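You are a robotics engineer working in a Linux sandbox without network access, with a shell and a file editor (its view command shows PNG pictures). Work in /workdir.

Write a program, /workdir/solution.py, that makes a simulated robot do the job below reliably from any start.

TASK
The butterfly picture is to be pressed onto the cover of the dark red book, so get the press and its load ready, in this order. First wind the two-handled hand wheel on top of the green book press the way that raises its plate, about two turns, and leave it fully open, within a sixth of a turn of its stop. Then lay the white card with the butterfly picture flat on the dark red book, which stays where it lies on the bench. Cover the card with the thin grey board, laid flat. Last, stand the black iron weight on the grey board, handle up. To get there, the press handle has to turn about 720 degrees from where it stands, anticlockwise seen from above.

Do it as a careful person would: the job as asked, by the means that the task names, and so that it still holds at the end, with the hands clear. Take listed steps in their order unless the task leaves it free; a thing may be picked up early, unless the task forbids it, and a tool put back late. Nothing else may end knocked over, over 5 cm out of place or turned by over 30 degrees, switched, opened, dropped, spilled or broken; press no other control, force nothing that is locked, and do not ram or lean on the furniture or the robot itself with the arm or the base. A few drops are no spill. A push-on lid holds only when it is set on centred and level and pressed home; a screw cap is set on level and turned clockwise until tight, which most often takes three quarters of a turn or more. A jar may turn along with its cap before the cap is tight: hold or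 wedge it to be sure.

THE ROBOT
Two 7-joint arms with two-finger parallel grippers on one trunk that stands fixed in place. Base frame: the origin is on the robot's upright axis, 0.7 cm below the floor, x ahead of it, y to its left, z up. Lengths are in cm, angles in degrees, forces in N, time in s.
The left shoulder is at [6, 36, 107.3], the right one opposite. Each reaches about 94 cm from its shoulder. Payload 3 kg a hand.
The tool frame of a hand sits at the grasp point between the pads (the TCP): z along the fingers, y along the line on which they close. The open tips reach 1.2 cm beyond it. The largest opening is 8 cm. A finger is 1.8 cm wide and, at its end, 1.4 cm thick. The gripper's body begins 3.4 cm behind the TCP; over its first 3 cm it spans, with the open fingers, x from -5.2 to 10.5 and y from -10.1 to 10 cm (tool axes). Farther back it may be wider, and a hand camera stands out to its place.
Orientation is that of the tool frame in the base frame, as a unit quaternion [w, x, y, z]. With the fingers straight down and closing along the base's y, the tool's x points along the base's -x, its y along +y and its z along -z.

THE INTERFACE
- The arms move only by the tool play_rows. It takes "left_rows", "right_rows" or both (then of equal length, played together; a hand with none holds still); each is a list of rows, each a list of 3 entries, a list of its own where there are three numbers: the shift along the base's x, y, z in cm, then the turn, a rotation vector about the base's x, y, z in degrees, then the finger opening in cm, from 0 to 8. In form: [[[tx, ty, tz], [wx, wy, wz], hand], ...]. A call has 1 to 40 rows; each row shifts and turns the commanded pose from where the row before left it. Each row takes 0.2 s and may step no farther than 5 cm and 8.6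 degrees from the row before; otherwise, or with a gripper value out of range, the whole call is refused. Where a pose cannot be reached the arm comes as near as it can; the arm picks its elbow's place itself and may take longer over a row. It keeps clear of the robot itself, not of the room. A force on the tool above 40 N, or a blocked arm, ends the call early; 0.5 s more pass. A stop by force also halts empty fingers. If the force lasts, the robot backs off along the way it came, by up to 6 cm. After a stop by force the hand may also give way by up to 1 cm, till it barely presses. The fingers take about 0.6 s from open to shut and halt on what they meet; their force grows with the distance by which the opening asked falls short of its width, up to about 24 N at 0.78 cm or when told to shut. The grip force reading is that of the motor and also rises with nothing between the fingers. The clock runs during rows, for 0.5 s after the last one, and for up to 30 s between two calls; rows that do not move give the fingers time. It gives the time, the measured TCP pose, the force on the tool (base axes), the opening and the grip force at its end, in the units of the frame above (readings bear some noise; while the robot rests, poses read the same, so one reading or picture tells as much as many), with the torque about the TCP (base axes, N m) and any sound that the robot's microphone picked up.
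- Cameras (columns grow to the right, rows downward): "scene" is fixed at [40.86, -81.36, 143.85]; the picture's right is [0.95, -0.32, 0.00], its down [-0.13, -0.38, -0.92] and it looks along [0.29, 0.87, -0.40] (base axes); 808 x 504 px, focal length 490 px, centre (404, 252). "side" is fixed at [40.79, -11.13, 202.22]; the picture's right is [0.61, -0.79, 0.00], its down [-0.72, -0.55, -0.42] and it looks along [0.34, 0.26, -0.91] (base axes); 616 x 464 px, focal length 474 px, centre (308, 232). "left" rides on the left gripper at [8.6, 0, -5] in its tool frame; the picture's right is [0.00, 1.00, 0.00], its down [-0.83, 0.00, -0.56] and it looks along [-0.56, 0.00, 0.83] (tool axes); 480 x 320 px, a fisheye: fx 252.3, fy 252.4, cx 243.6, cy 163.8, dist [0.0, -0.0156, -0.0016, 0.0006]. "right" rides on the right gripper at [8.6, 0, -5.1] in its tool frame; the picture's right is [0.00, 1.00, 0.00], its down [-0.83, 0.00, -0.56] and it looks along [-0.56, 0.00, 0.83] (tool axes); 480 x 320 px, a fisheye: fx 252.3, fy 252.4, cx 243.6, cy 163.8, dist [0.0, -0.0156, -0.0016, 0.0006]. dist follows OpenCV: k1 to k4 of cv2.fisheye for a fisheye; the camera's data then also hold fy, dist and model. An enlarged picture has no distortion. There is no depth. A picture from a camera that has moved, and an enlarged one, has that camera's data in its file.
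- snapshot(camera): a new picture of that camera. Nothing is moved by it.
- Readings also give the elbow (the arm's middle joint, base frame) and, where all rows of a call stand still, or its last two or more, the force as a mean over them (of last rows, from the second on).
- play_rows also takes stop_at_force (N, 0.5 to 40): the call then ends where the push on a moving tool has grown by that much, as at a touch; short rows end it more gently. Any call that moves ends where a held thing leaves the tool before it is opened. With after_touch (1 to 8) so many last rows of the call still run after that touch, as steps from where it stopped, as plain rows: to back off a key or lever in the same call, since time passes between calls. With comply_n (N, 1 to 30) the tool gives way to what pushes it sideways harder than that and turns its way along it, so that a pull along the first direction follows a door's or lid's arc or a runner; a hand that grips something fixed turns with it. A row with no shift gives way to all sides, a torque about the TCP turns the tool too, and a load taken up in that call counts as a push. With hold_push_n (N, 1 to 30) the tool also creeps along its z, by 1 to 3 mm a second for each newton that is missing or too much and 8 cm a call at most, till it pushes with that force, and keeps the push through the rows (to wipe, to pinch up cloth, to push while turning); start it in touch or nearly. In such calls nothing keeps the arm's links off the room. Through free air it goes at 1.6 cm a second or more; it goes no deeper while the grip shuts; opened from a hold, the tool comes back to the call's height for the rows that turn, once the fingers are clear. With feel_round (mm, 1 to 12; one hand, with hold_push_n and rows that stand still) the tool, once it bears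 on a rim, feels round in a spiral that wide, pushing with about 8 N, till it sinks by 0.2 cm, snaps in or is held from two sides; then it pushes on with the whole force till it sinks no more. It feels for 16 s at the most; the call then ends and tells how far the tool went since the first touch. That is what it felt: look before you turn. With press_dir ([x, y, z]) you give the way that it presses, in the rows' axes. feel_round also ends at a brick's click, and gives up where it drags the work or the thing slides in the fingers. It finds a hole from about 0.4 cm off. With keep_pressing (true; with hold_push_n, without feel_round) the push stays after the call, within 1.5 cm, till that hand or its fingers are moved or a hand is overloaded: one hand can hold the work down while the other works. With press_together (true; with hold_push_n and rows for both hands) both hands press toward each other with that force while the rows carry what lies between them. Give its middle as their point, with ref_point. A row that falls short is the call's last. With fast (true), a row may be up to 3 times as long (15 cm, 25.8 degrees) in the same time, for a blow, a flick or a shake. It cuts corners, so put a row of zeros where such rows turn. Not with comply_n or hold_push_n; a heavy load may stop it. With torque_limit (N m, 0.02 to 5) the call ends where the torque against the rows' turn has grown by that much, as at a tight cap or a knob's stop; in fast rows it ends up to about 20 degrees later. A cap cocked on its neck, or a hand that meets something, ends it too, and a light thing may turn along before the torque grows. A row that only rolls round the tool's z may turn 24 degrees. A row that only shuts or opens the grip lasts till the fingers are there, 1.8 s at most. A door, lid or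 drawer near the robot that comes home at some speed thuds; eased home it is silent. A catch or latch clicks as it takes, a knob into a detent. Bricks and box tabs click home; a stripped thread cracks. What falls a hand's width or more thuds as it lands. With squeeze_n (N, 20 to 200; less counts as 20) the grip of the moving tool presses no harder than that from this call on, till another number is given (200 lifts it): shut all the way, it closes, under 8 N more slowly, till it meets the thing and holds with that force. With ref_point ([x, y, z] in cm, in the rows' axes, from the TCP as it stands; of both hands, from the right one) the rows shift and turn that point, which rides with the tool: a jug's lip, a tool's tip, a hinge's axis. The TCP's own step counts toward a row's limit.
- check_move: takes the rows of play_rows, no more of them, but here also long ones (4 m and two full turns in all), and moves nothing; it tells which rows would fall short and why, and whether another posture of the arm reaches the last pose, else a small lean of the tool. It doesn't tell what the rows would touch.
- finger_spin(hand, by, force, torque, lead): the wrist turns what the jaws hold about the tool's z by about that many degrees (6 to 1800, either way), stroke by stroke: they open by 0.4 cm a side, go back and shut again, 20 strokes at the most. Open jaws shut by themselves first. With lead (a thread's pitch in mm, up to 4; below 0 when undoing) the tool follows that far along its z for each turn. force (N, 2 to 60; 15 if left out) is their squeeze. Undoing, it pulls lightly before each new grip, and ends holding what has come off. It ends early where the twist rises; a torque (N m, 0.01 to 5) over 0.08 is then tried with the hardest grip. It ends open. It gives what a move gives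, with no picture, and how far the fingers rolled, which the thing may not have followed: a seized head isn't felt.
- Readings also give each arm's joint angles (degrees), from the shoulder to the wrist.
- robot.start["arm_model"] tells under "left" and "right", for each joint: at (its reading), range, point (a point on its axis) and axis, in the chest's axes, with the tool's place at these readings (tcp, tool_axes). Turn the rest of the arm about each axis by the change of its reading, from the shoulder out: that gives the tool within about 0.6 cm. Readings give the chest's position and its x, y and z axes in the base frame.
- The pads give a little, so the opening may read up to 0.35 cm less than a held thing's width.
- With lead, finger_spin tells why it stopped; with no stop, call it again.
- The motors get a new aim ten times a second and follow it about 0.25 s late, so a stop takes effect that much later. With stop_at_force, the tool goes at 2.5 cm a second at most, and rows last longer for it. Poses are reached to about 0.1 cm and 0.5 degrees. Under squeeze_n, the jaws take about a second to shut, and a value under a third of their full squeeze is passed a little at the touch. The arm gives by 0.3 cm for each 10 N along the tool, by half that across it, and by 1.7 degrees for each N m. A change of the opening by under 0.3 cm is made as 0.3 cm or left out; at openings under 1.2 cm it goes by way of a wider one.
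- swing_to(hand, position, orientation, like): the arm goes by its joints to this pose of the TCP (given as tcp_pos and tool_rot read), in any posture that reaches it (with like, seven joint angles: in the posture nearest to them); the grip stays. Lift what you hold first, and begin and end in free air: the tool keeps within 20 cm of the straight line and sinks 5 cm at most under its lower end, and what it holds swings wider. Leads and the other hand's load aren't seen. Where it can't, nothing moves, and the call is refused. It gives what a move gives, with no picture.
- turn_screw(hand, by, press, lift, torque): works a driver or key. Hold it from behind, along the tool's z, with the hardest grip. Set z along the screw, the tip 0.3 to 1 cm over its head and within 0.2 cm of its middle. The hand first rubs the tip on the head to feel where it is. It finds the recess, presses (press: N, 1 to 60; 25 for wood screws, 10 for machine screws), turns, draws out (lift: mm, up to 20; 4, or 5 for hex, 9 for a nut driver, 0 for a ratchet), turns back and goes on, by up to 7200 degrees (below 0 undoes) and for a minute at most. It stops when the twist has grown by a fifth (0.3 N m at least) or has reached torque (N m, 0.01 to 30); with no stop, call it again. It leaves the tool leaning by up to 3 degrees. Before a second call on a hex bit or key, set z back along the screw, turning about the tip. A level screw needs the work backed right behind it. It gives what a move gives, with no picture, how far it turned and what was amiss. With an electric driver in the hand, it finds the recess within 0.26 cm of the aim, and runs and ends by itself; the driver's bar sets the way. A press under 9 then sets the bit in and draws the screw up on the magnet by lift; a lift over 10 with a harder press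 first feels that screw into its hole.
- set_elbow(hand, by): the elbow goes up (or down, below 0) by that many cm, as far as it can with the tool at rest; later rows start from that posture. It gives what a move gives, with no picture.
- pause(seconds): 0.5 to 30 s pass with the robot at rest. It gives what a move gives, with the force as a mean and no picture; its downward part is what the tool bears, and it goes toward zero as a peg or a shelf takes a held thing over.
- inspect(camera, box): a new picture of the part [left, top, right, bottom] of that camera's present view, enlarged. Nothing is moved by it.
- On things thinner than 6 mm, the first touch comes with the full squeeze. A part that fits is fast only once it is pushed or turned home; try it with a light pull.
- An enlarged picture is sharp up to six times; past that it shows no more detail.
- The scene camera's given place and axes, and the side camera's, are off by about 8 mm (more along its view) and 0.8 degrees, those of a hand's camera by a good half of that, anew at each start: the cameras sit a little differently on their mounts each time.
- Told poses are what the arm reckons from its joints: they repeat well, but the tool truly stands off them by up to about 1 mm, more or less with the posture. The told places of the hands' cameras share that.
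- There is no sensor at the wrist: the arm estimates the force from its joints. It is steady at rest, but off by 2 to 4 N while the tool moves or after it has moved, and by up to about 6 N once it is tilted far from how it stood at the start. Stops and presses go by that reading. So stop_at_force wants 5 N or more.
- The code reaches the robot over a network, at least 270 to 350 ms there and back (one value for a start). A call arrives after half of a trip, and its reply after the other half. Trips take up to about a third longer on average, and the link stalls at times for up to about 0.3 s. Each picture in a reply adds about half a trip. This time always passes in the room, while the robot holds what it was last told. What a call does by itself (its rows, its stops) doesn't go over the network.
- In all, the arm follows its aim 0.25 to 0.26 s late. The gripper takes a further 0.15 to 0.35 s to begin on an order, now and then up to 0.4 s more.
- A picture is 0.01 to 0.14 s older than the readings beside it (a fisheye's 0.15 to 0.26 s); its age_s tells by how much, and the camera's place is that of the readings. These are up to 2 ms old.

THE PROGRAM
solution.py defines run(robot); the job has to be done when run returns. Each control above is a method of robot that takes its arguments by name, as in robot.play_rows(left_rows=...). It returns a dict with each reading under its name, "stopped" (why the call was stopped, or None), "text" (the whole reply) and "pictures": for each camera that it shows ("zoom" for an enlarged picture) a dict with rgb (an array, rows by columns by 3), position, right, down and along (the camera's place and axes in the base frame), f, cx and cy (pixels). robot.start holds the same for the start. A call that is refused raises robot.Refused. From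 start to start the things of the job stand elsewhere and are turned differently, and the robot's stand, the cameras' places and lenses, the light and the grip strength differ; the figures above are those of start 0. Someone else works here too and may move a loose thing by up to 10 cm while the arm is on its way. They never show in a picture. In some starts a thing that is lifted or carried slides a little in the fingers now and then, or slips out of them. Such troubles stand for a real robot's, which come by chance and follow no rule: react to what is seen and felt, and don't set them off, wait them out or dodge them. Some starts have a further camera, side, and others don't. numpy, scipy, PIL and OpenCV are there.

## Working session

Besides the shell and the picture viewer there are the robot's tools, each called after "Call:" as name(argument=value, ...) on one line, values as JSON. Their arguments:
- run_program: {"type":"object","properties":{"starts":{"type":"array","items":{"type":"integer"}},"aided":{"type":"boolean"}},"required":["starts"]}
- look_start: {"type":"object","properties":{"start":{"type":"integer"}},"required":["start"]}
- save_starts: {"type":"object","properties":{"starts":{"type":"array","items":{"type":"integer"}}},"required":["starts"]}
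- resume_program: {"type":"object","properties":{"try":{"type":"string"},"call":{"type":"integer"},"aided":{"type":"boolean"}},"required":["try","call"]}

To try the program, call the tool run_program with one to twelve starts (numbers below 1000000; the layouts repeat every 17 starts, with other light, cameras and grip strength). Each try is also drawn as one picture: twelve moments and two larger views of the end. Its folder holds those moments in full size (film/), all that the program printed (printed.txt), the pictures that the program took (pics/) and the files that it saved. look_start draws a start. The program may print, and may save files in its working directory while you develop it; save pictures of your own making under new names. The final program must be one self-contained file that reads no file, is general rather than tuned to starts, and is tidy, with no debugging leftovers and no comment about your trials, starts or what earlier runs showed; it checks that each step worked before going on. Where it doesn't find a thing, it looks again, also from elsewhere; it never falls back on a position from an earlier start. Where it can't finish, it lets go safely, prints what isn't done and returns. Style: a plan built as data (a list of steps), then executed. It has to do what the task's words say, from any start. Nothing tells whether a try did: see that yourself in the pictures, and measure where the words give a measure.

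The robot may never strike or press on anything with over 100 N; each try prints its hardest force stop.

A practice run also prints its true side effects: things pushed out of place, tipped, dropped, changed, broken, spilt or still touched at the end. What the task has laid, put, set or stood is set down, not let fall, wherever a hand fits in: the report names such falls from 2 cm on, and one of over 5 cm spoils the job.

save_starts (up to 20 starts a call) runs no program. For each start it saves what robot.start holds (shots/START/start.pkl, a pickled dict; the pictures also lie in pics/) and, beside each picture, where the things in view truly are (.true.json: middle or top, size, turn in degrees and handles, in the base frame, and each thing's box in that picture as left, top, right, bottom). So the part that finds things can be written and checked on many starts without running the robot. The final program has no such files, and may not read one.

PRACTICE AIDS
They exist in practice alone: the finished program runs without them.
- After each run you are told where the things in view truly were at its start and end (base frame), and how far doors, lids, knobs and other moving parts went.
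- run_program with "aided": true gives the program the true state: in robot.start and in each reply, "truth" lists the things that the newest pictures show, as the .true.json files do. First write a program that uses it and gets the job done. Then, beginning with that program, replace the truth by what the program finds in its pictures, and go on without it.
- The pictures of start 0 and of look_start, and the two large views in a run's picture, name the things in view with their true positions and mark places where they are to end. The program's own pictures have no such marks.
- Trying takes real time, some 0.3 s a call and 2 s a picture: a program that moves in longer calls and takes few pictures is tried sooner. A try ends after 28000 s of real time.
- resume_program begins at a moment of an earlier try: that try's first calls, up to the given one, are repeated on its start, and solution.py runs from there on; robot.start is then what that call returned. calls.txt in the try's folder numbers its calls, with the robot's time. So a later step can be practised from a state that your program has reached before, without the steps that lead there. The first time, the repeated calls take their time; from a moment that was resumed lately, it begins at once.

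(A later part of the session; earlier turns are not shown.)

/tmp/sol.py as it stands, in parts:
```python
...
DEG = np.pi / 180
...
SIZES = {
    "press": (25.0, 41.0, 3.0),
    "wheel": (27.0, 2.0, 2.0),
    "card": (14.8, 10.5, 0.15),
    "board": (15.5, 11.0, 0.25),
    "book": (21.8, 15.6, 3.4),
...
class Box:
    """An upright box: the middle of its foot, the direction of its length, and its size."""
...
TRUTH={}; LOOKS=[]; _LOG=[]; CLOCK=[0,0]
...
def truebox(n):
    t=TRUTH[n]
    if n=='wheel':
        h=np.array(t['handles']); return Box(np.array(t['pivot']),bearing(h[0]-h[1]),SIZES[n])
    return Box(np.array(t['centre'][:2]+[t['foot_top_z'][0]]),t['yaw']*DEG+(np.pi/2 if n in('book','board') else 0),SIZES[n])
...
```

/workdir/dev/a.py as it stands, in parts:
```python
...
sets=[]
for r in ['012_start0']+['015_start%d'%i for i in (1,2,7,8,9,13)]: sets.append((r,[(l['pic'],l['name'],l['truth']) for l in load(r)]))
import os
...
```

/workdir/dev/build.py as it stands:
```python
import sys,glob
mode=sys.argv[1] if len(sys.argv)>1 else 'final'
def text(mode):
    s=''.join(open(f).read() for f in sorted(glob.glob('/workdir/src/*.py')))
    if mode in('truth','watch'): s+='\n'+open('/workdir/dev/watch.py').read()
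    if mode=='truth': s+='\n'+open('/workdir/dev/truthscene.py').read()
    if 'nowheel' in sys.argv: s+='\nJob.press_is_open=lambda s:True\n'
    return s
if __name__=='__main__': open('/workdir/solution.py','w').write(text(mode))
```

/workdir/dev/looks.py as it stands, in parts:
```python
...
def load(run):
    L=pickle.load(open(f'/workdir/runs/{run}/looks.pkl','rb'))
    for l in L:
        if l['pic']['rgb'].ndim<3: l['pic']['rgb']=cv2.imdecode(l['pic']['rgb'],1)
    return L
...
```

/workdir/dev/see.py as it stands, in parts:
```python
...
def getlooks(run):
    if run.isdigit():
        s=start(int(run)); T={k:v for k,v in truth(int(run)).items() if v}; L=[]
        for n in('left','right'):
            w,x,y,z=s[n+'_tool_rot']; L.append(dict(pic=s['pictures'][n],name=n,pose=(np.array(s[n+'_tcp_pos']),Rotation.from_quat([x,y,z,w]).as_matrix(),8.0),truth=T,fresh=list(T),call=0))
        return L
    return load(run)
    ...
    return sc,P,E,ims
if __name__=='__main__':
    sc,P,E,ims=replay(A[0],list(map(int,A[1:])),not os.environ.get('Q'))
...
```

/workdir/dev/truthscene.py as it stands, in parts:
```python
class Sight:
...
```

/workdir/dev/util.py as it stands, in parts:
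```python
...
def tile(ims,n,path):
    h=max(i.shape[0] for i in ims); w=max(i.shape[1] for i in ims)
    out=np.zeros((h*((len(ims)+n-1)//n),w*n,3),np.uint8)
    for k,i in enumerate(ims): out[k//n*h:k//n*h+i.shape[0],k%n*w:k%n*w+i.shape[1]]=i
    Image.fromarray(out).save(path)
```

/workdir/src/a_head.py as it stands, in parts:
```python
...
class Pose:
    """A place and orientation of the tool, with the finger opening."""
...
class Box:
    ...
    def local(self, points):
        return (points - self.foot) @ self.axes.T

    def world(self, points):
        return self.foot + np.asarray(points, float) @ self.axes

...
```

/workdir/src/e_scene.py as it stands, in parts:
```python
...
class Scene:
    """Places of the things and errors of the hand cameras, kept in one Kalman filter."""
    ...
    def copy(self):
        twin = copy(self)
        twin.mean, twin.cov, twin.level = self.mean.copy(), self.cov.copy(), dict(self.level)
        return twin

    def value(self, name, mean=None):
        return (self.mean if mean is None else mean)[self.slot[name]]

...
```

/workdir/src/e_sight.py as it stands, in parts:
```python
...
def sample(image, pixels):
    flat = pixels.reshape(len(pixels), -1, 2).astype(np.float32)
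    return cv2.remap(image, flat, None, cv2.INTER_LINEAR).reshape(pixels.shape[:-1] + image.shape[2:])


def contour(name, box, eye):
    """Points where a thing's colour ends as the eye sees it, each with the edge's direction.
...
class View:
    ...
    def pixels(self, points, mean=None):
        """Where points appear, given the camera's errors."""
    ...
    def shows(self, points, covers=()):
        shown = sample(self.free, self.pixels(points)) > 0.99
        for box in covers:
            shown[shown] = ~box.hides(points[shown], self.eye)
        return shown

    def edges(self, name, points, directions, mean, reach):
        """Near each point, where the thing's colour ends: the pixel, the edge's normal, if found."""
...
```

View /workdir/pics/m.png

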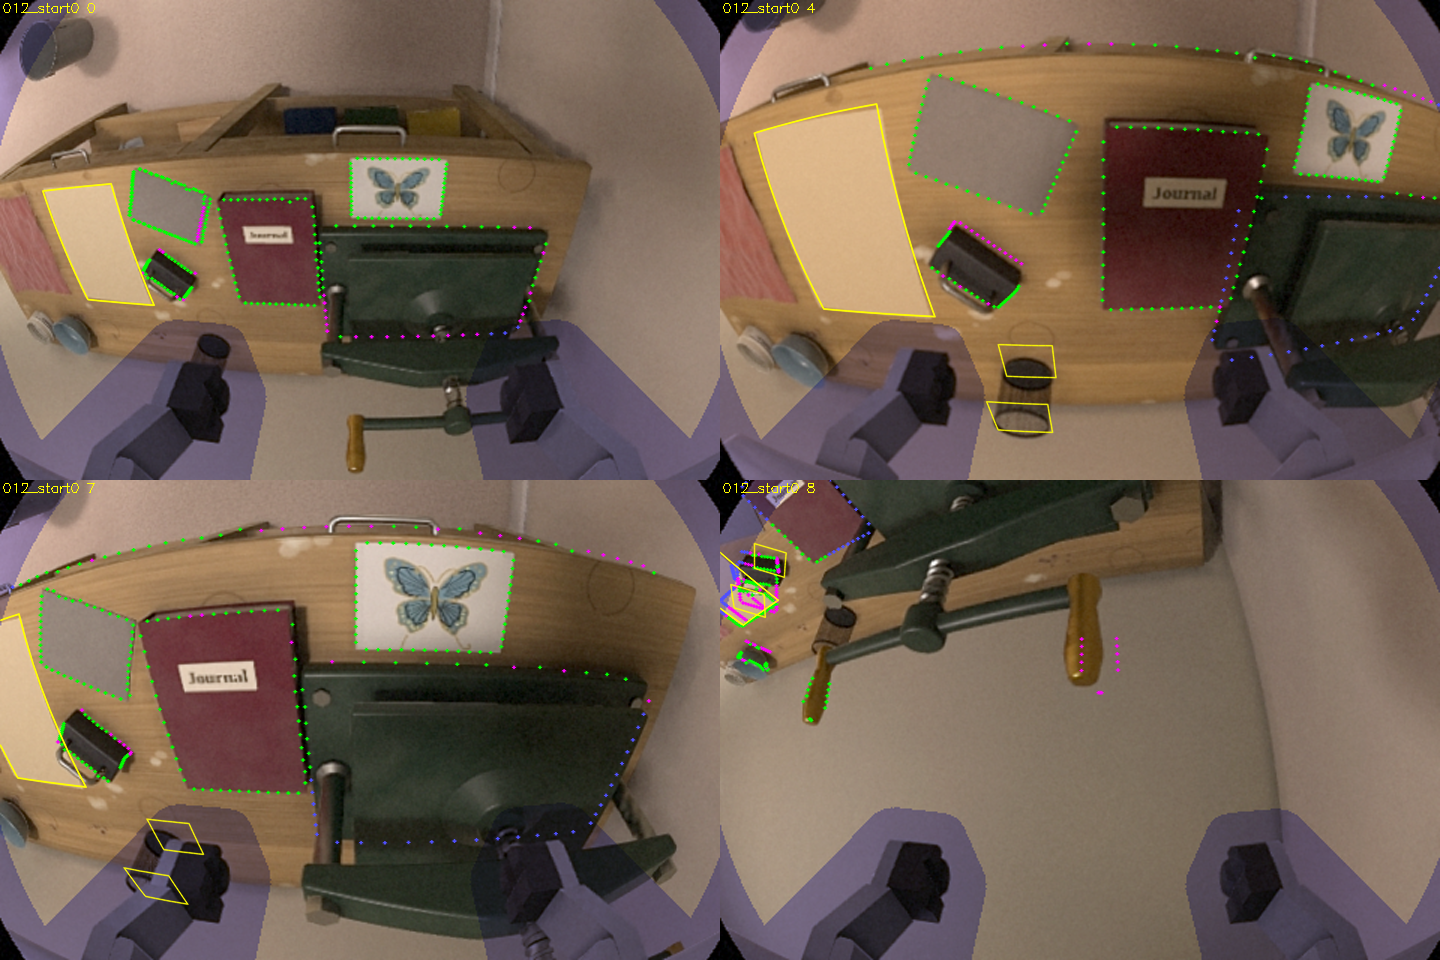

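```bash
cd /workdir/dev; export OMP_NUM_THREADS=1; cat > calib.py <<'E'
import sys; sys.argv=['x']
from see import *
from scipy.optimize import least_squares
import pickle
def views(run):
    sc=Scene(); V=[]; P=None
    for l in getlooks(run):
        TRUTH.clear(); TRUTH.update(l['truth'])
        if P is None and 'wheel' in TRUTH and 'book' in TRUTH: w=truebox('wheel'); P=Box(np.append(w.foot[:2],truebox('book').foot[2]),w.yaw-np.pi/2,SIZES['press'])
        arm=types.SimpleNamespace(name=l['name'],pose=Pose(l['pose'][0],l['pose'][1],8),width=l['pose'][2])
        v=Sight(sc,arm,l['pic']); v.T={n:truebox(n) for n in l['fresh']}; V.append(v)
    for reach in(1.3,.6,.3):
        M=[]
        for v in V:
            for n in('card','board'):
                if n not in v.T or n=='card' and 'board' in v.T and v.T['board'].foot[2]>P.foot[2]+1: continue
                b=v.T[n]; loc,d=contour(n,b,v.eye); pts=b.world(loc)
                px,nr,f=v.edges(n,pts,d@b.axes,None,reach); f&=v.shows(pts,[v.T[o] for o in('book','weight') if o in v.T and b.foot[2]<P.foot[2]+1])
                if f.sum()>10: M.append((v,n,pts[f],px[f],nr[f]))
        def res(x,split=False):
            m=sc.mean.copy(); m[:12]=x; r=[np.sum((v.pixels(p,m)-px)*nr,1) for v,n,p,px,nr in M]
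            return r if split else np.concatenate(r+[x/np.sqrt(np.diag(sc.cov)[:12])])
        sc.mean[:12]=least_squares(res,sc.mean[:12],loss='cauchy',f_scale=1,x_scale=[1,1,1,.02,.02,.02]*2).x
    return sc,V,P,M,res(sc.mean[:12],True)
if __name__=='__main__':
  for run in ['012_start0']+['015_start%d'%i for i in (1,2,7,8,9,13)]:
    sc,V,P,M,R=views(run)
    print(run,*[(sc.value(c)[:3],sc.value(c)[3:]/DEG) for c in('left','right')])
    print('  ',' '.join('%s%.0f:%.1f/%.1f'%(n[0],np.linalg.norm(p.mean(0)-v.eye),np.median(r),np.median(abs(r-np.median(r)))) for (v,n,p,_,_),r in list(zip(M,R))[::2]))
E
python calib.py; python - <<'E'
import json,glob
for t in json.load(open(glob.glob('/workdir/shots/0/pics/*left*.true.json')[0]))['things']: print(t)
E
```

```text
012_start0 (array([ 0.11, -0.09,  0.16]), array([-0.15,  0.16, -0.18])) (array([ 0.21, -0.27, -0.5 ]), array([-0.6 , -0.34,  0.28]))
   c60:-0.0/0.1 c77:-0.1/0.3 b40:-0.0/0.3 b36:-0.0/0.1 b38:0.0/0.1 b52:1.4/0.6 c37:-0.0/0.1 c31:-0.0/0.1 c28:0.1/0.1 c29:0.1/0.3 c25:-0.3/0.4 c28:-0.3/0.2 c28:-0.1/0.4 c28:-0.2/0.3 c28:-0.4/0.5 c28:-0.3/0.6 c28:-0.4/0.4 c35:0.2/0.3 c38:0.1/0.2 b25:0.1/0.2 b28:-0.3/0.5 b39:-0.3/0.4
015_start1 (array([-0.25,  0.02, -1.17]), array([0.07, 0.2 , 0.43])) (array([ 0.37, -0.54, -0.31]), array([ 0.09, -0.22, -0.06]))
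   c59:-0.0/0.2 c73:-0.1/0.1 b42:-0.1/0.2 b37:-0.1/0.2 b40:0.0/0.2 b57:-0.2/0.4 c36:-0.1/0.1 c28:0.1/0.3 c8:2.2/0.8 b51:0.9/0.2 b57:-0.2/0.7 b56:0.1/0.6 c28:-0.2/0.2 c10:0.1/0.2 b38:0.3/0.5 b28:-0.0/0.1 c40:-0.6/0.7 c40:0.2/0.2 c36:0.7/0.4 b30:-0.4/0.4 b9:1.1/0.9 b30:0.4/0.2
015_start2 (array([0.19, 0.06, 0.27]), array([-0.24,  0.46,  0.2 ])) (array([ 0.18,  0.01, -0.92]), array([-0.54, -0.24,  0.06]))
   c66:-0.1/0.1 c73:-0.1/0.1 b41:-0.1/0.1 b37:-0.4/0.4 b39:-0.2/0.3 b56:0.0/0.4 c36:-0.1/0.2 c28:-0.1/0.3 c9:1.8/1.6 b52:0.2/0.5 b58:0.2/0.3 c26:-0.0/0.2 c31:-0.1/0.2 b7:-0.1/0.4 b34:-0.1/0.3 b28:-0.1/0.2 c35:0.1/0.5 c37:0.5/0.5 c32:1.8/0.2 b30:0.2/0.3 b9:0.9/0.4 b36:0.1/0.1
015_start7 (array([0.05, 0.68, 0.06]), array([-0.43,  0.22,  0.07])) (array([-0.59, -0.1 ,  0.15]), array([-0.64,  0.69, -0.3 ]))
   c62:-0.3/0.1 c86:-0.2/0.1 c45:0.3/0.1 b41:0.1/0.3 b44:0.4/0.8 b60:-0.0/0.4 c37:-0.2/0.1 c28:-0.1/0.1 c10:0.6/0.2 b53:1.8/0.2 b51:1.2/0.2 c28:-0.1/0.1 c26:-0.1/0.5 c28:-0.2/0.4 c28:-0.2/0.2 c11:-0.1/0.4 c28:-0.0/0.4 c30:-0.5/0.5 b7:0.4/0.5 b28:0.3/0.3 b19:0.3/0.4 b28:-0.4/0.5 b28:-0.1/0.4 b9:0.4/0.4 b29:-0.4/0.5
015_start8 (array([-0.58, -0.48,  0.  ]), array([-0.18,  0.18,  0.11])) (array([ 0.13, -0.09, -0.71]), array([ 0.07,  0.56, -0.23]))
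   c55:0.1/0.8 c82:-0.2/0.1 c43:0.1/0.1 c48:0.1/0.2 c44:0.1/0.1 c35:0.2/0.8 c37:-0.1/0.2 b51:0.3/0.6 b47:1.2/0.6 c32:-0.2/0.7 c28:-0.1/0.4 c10:0.7/1.0 b38:0.8/0.2 b45:0.7/0.4 b39:0.0/0.5 c28:-0.1/0.2 c28:0.3/0.3 c28:0.1/0.1 b28:0.1/0.2 c43:-1.2/0.1 c44:0.5/0.1 c39:1.0/0.0 b31:-0.7/0.6 b8:1.8/3.5 b32:-0.8/0.5 b33:0.2/0.4
015_start9 (array([ 0.42, -0.14, -0.21]), array([ 0.  ,  0.14, -0.82])) (array([-0.22, -0.24, -0.48]), array([-0.43,  0.32, -0.08]))
   c63:-0.0/0.1 c75:-0.0/0.1 b41:-0.0/0.2 b37:0.2/0.2 b39:-0.1/0.2 b57:-0.8/0.4 c37:-0.0/0.1 c28:-0.0/0.1 c9:0.2/0.3 b53:0.2/0.6 b59:0.4/0.2 c26:0.1/1.0 c28:-0.1/0.4 c9:0.5/0.4 c28:-0.1/0.1 c31:-0.0/0.1 b9:0.1/2.8 b27:0.3/0.2 b28:0.7/0.7 b21:0.3/0.5 b28:0.1/0.2 b28:0.1/0.2 b30:-0.1/0.7
015_start13 (array([0.68, 0.1 , 0.25]), array([0.11, 0.42, 0.24])) (array([ 0.15, -0.09, -0.38]), array([-0.24, -0.06, -0.73]))
   c61:-0.1/0.1 c71:-0.2/0.1 b41:0.2/0.3 b37:0.2/0.3 b39:0.2/0.3 b55:-0.1/0.3 c37:-0.1/0.1 c28:-0.0/0.2 c9:0.2/0.4 b52:0.2/0.3 b58:0.2/0.1 c26:0.0/0.3 c28:-0.1/0.2 c9:0.8/0.8 c28:-0.1/0.5 c29:-0.0/0.4 b9:-0.0/0.7 b28:0.3/0.3 b27:0.3/0.3 b21:0.5/0.4 b28:0.1/0.4 b28:0.1/0.1 b34:-0.0/0.3
{'name': 'press handle', 'centre': [83.0, 26.0, 110.0], 'handles': [[83.1, 39.5, 116.4], [83.0, 12.5, 116.4]], 'moves': 'turns', 'axis': [0.0, 0.0, -1.0], 'pivot': [83.0, 26.0, 112.2], 'now': 720.0, 'shut_open': [0.0, 2340.0], 'box': [229, 214, 345, 316]}
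{'name': 'mounted butterfly drawing', 'centre': [64.0, 18.7, 82.7], 'size': [14.8, 10.5, 0.2], 'yaw': 90.0, 'tilt': 0, 'foot_top_z': [82.7, 82.8], 'box': [234, 106, 299, 146]}
{'name': 'red book', 'centre': [75.0, -2.3, 84.4], 'size': [15.6, 21.8, 3.4], 'yaw': 90.0, 'tilt': 0, 'foot_top_z': [82.7, 86.1], 'box': [145, 126, 215, 204]}
{'name': 'cover board', 'centre': [66.7, -21.8, 82.8], 'size': [11.0, 15.5, 0.2], 'yaw': 156.0, 'tilt': 0, 'foot_top_z': [82.7, 82.9], 'box': [86, 108, 142, 164]}
{'name': 'iron weight', 'centre': [80.7, -24.8, 86.5], 'size': [10.0, 5.0, 7.7], 'yaw': -134.0, 'tilt': 0, 'foot_top_z': [82.7, 90.3], 'box': [96, 166, 132, 203]}
```

```bash
cd /workdir/dev; export OMP_NUM_THREADS=1; cat > a.py <<'E'
from calib import *
D=[views(run) for run in ['012_start0']+['015_start%d'%i for i in (1,2,7,8,9,13)]]
for n,x in(('press',[24.,40,3,0,0]),('weight',[10,5,3.6,0,0]),('book',[21.8,15.6,3.4,0,0])):
    x=np.array(x)
    for reach in(1.0,.5,.3):
        M=[]
        for sc,V,P,_,_ in D:
            for v in V:
                b=P if n=='press' else v.T.get(n)
                if b is None or np.linalg.norm(b.foot-v.eye)>60: continue
                b=replace(b,size=x[:3]); loc,d=contour(n,b,v.eye); pts=b.world(loc+[*x[3:],0])
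                px,nr,f=v.edges(n,pts,d@b.axes,None,reach); f&=v.shows(pts,[v.T[o] for o in('book','weight') if o in v.T and o!=n and b.foot[2]<P.foot[2]+1])
                if f.sum()>5: M.append((v,b,f,px,nr))
        def res(x):
            return np.concatenate([(np.sum((v.pixels(b.world(contour(n,replace(b,size=x[:3]),v.eye)[0]+[*x[3:],0]))-px)*nr,1)*np.linalg.norm(b.foot-v.eye)/252)[f] for v,b,f,px,nr in M])
        x=least_squares(res,x,loss='cauchy',f_scale=.1).x
    r=res(x); print(n,x,len(r),np.percentile(r,[5,25,50,75,95]))
    K=np.concatenate([(np.arange(48)//12*2+(contour(n,replace(b,size=x[:3]),v.eye)[0][:,2]>x[2]-.01))[f] for v,b,f,px,nr in M])
    print('   ',[('side%d %s'%(k//2,'top' if k%2 else 'low'),int((K==k).sum()),np.percentile(r[K==k],[25,50,75]).round(2).tolist()) for k in range(8) if (K==k).any()])
ims=[]
for sc,V,P,_,_ in D:
  for i in(0,7):
    v=V[i]; U,W=np.meshgrid(np.arange(-31,-20,.1),np.arange(-50,25,.1),indexing='ij')
    im=gam(sample(v.rgb,v.pixels(P.world(np.stack([U,W,0*U],-1))))); im[60,::8]=(0,255,255); cv2.putText(im,'eye u %.0f'%P.local(v.eye)[0],(2,105),0,.4,(0,0,0)); ims.append(im)
tile(ims,2,'/workdir/pics/m.png')
E
python a.py
```

```text
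press [24.31 39.52  2.68  0.07 -0.06] 1455 [-0.36 -0.12  0.02  0.27  0.55]
    [('side0 top', 146, [-0.11, 0.01, 0.09]), ('side1 top', 74, [-0.05, 0.01, 0.1]), ('side2 low', 662, [-0.15, 0.05, 0.38]), ('side2 top', 45, [-0.56, -0.52, -0.16]), ('side3 low', 261, [-0.01, 0.19, 0.43]), ('side3 top', 267, [-0.13, -0.02, 0.06])]
weight [9.71 4.68 3.36 0.   0.03] 4314 [-0.18 -0.06  0.01  0.09  0.31]
    [('side0 low', 569, [-0.02, 0.05, 0.13]), ('side0 top', 468, [-0.1, -0.04, 0.02]), ('side1 low', 254, [-0.02, 0.03, 0.12]), ('side1 top', 973, [-0.06, -0.0, 0.07]), ('side2 low', 280, [0.04, 0.14, 0.2]), ('side2 top', 656, [-0.09, -0.02, 0.04]), ('side3 low', 698, [-0.03, 0.02, 0.09]), ('side3 top', 416, [-0.11, -0.02, 0.08])]
book [21.71 15.53  3.38  0.03  0.02] 5350 [-0.23 -0.06  0.    0.06  0.23]
    [('side0 low', 985, [-0.1, 0.02, 0.16]), ('side0 top', 571, [-0.04, -0.01, 0.03]), ('side1 low', 308, [-0.2, -0.06, 0.02]), ('side1 top', 802, [-0.02, 0.03, 0.1]), ('side2 low', 124, [-0.14, -0.02, 0.03]), ('side2 top', 1346, [-0.03, 0.01, 0.05]), ('side3 low', 451, [0.0, 0.08, 0.18]), ('side3 top', 763, [-0.09, -0.03, 0.02])]
```

View /workdir/pics/m.png

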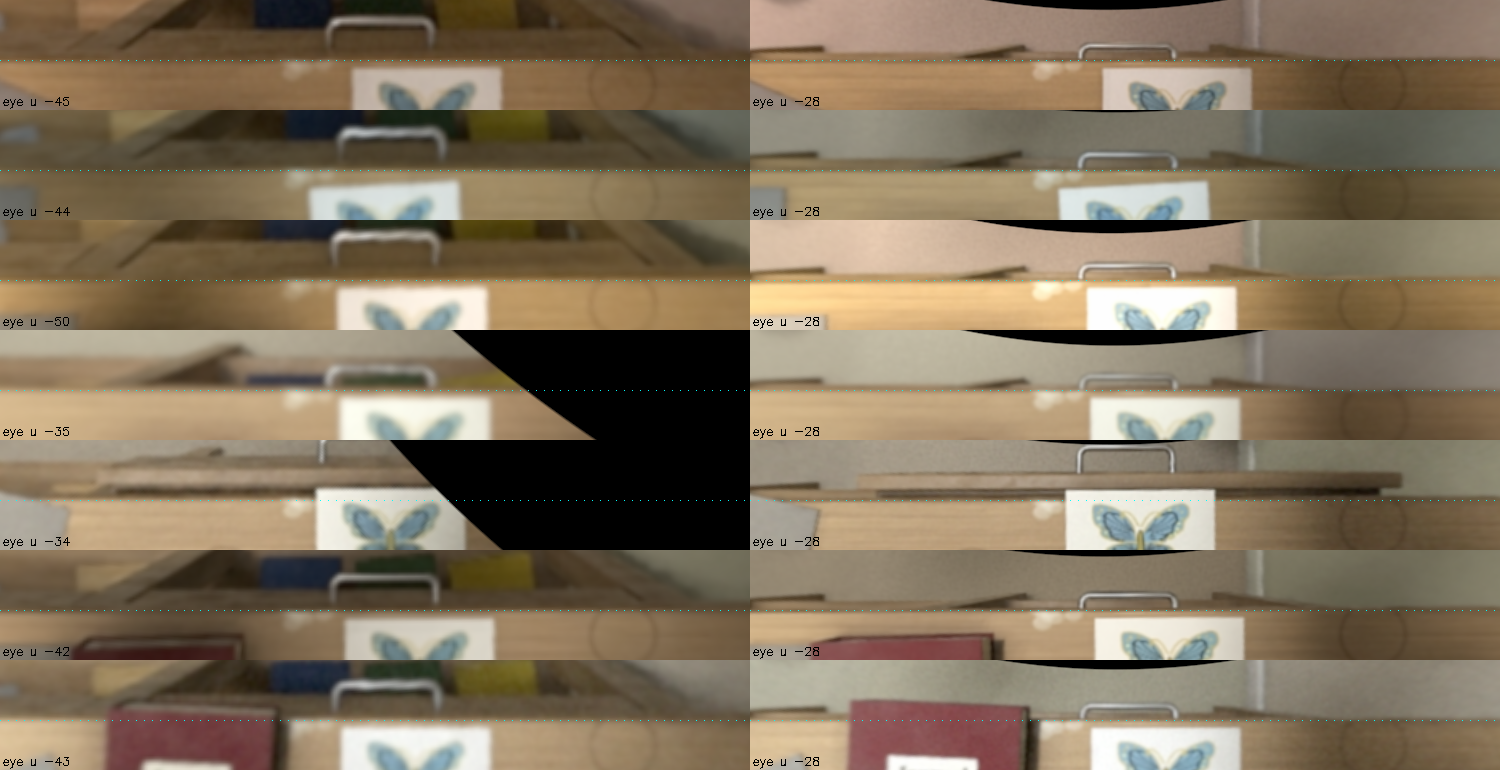

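```bash
cd /workdir/dev; export OMP_NUM_THREADS=1; cat > a.py <<'E'
from calib import *
ims=[]
for run,idx in(('015_start2',(7,11)),('015_start1',(6,7)),('015_start7',(14,17))):
  sc,V,P,_,_=views(run)
  for i in idx:
    v=V[i]; b=replace(P,size=(24,40,2.6)); loc,d=contour('press',b,v.eye); pts=b.world(loc); px,nr,f=v.edges('press',pts,d@b.axes,None,1.0)
    at=v.pixels(pts); c=at[34].astype(int); x0,y0=max(0,c[0]-60),max(0,c[1]-45); Z=4
    im=cv2.resize(gam(v.picture['rgb'],.55)[y0:y0+100,x0:x0+125],None,fx=Z,fy=Z,interpolation=cv2.INTER_CUBIC)
    pt=lambda p:tuple(int(x) for x in ((p-[x0,y0]+.5)*Z-.5))
    for a,q,ff in zip(at,px,f):
        cv2.circle(im,pt(a),2,(255,0,255),-1)
        if ff: cv2.circle(im,pt(q),2,(0,255,0),-1)
    ims.append(im)
tile(ims,3,'/workdir/pics/m.png')
E
python a.py
```

```text
(no output)
```

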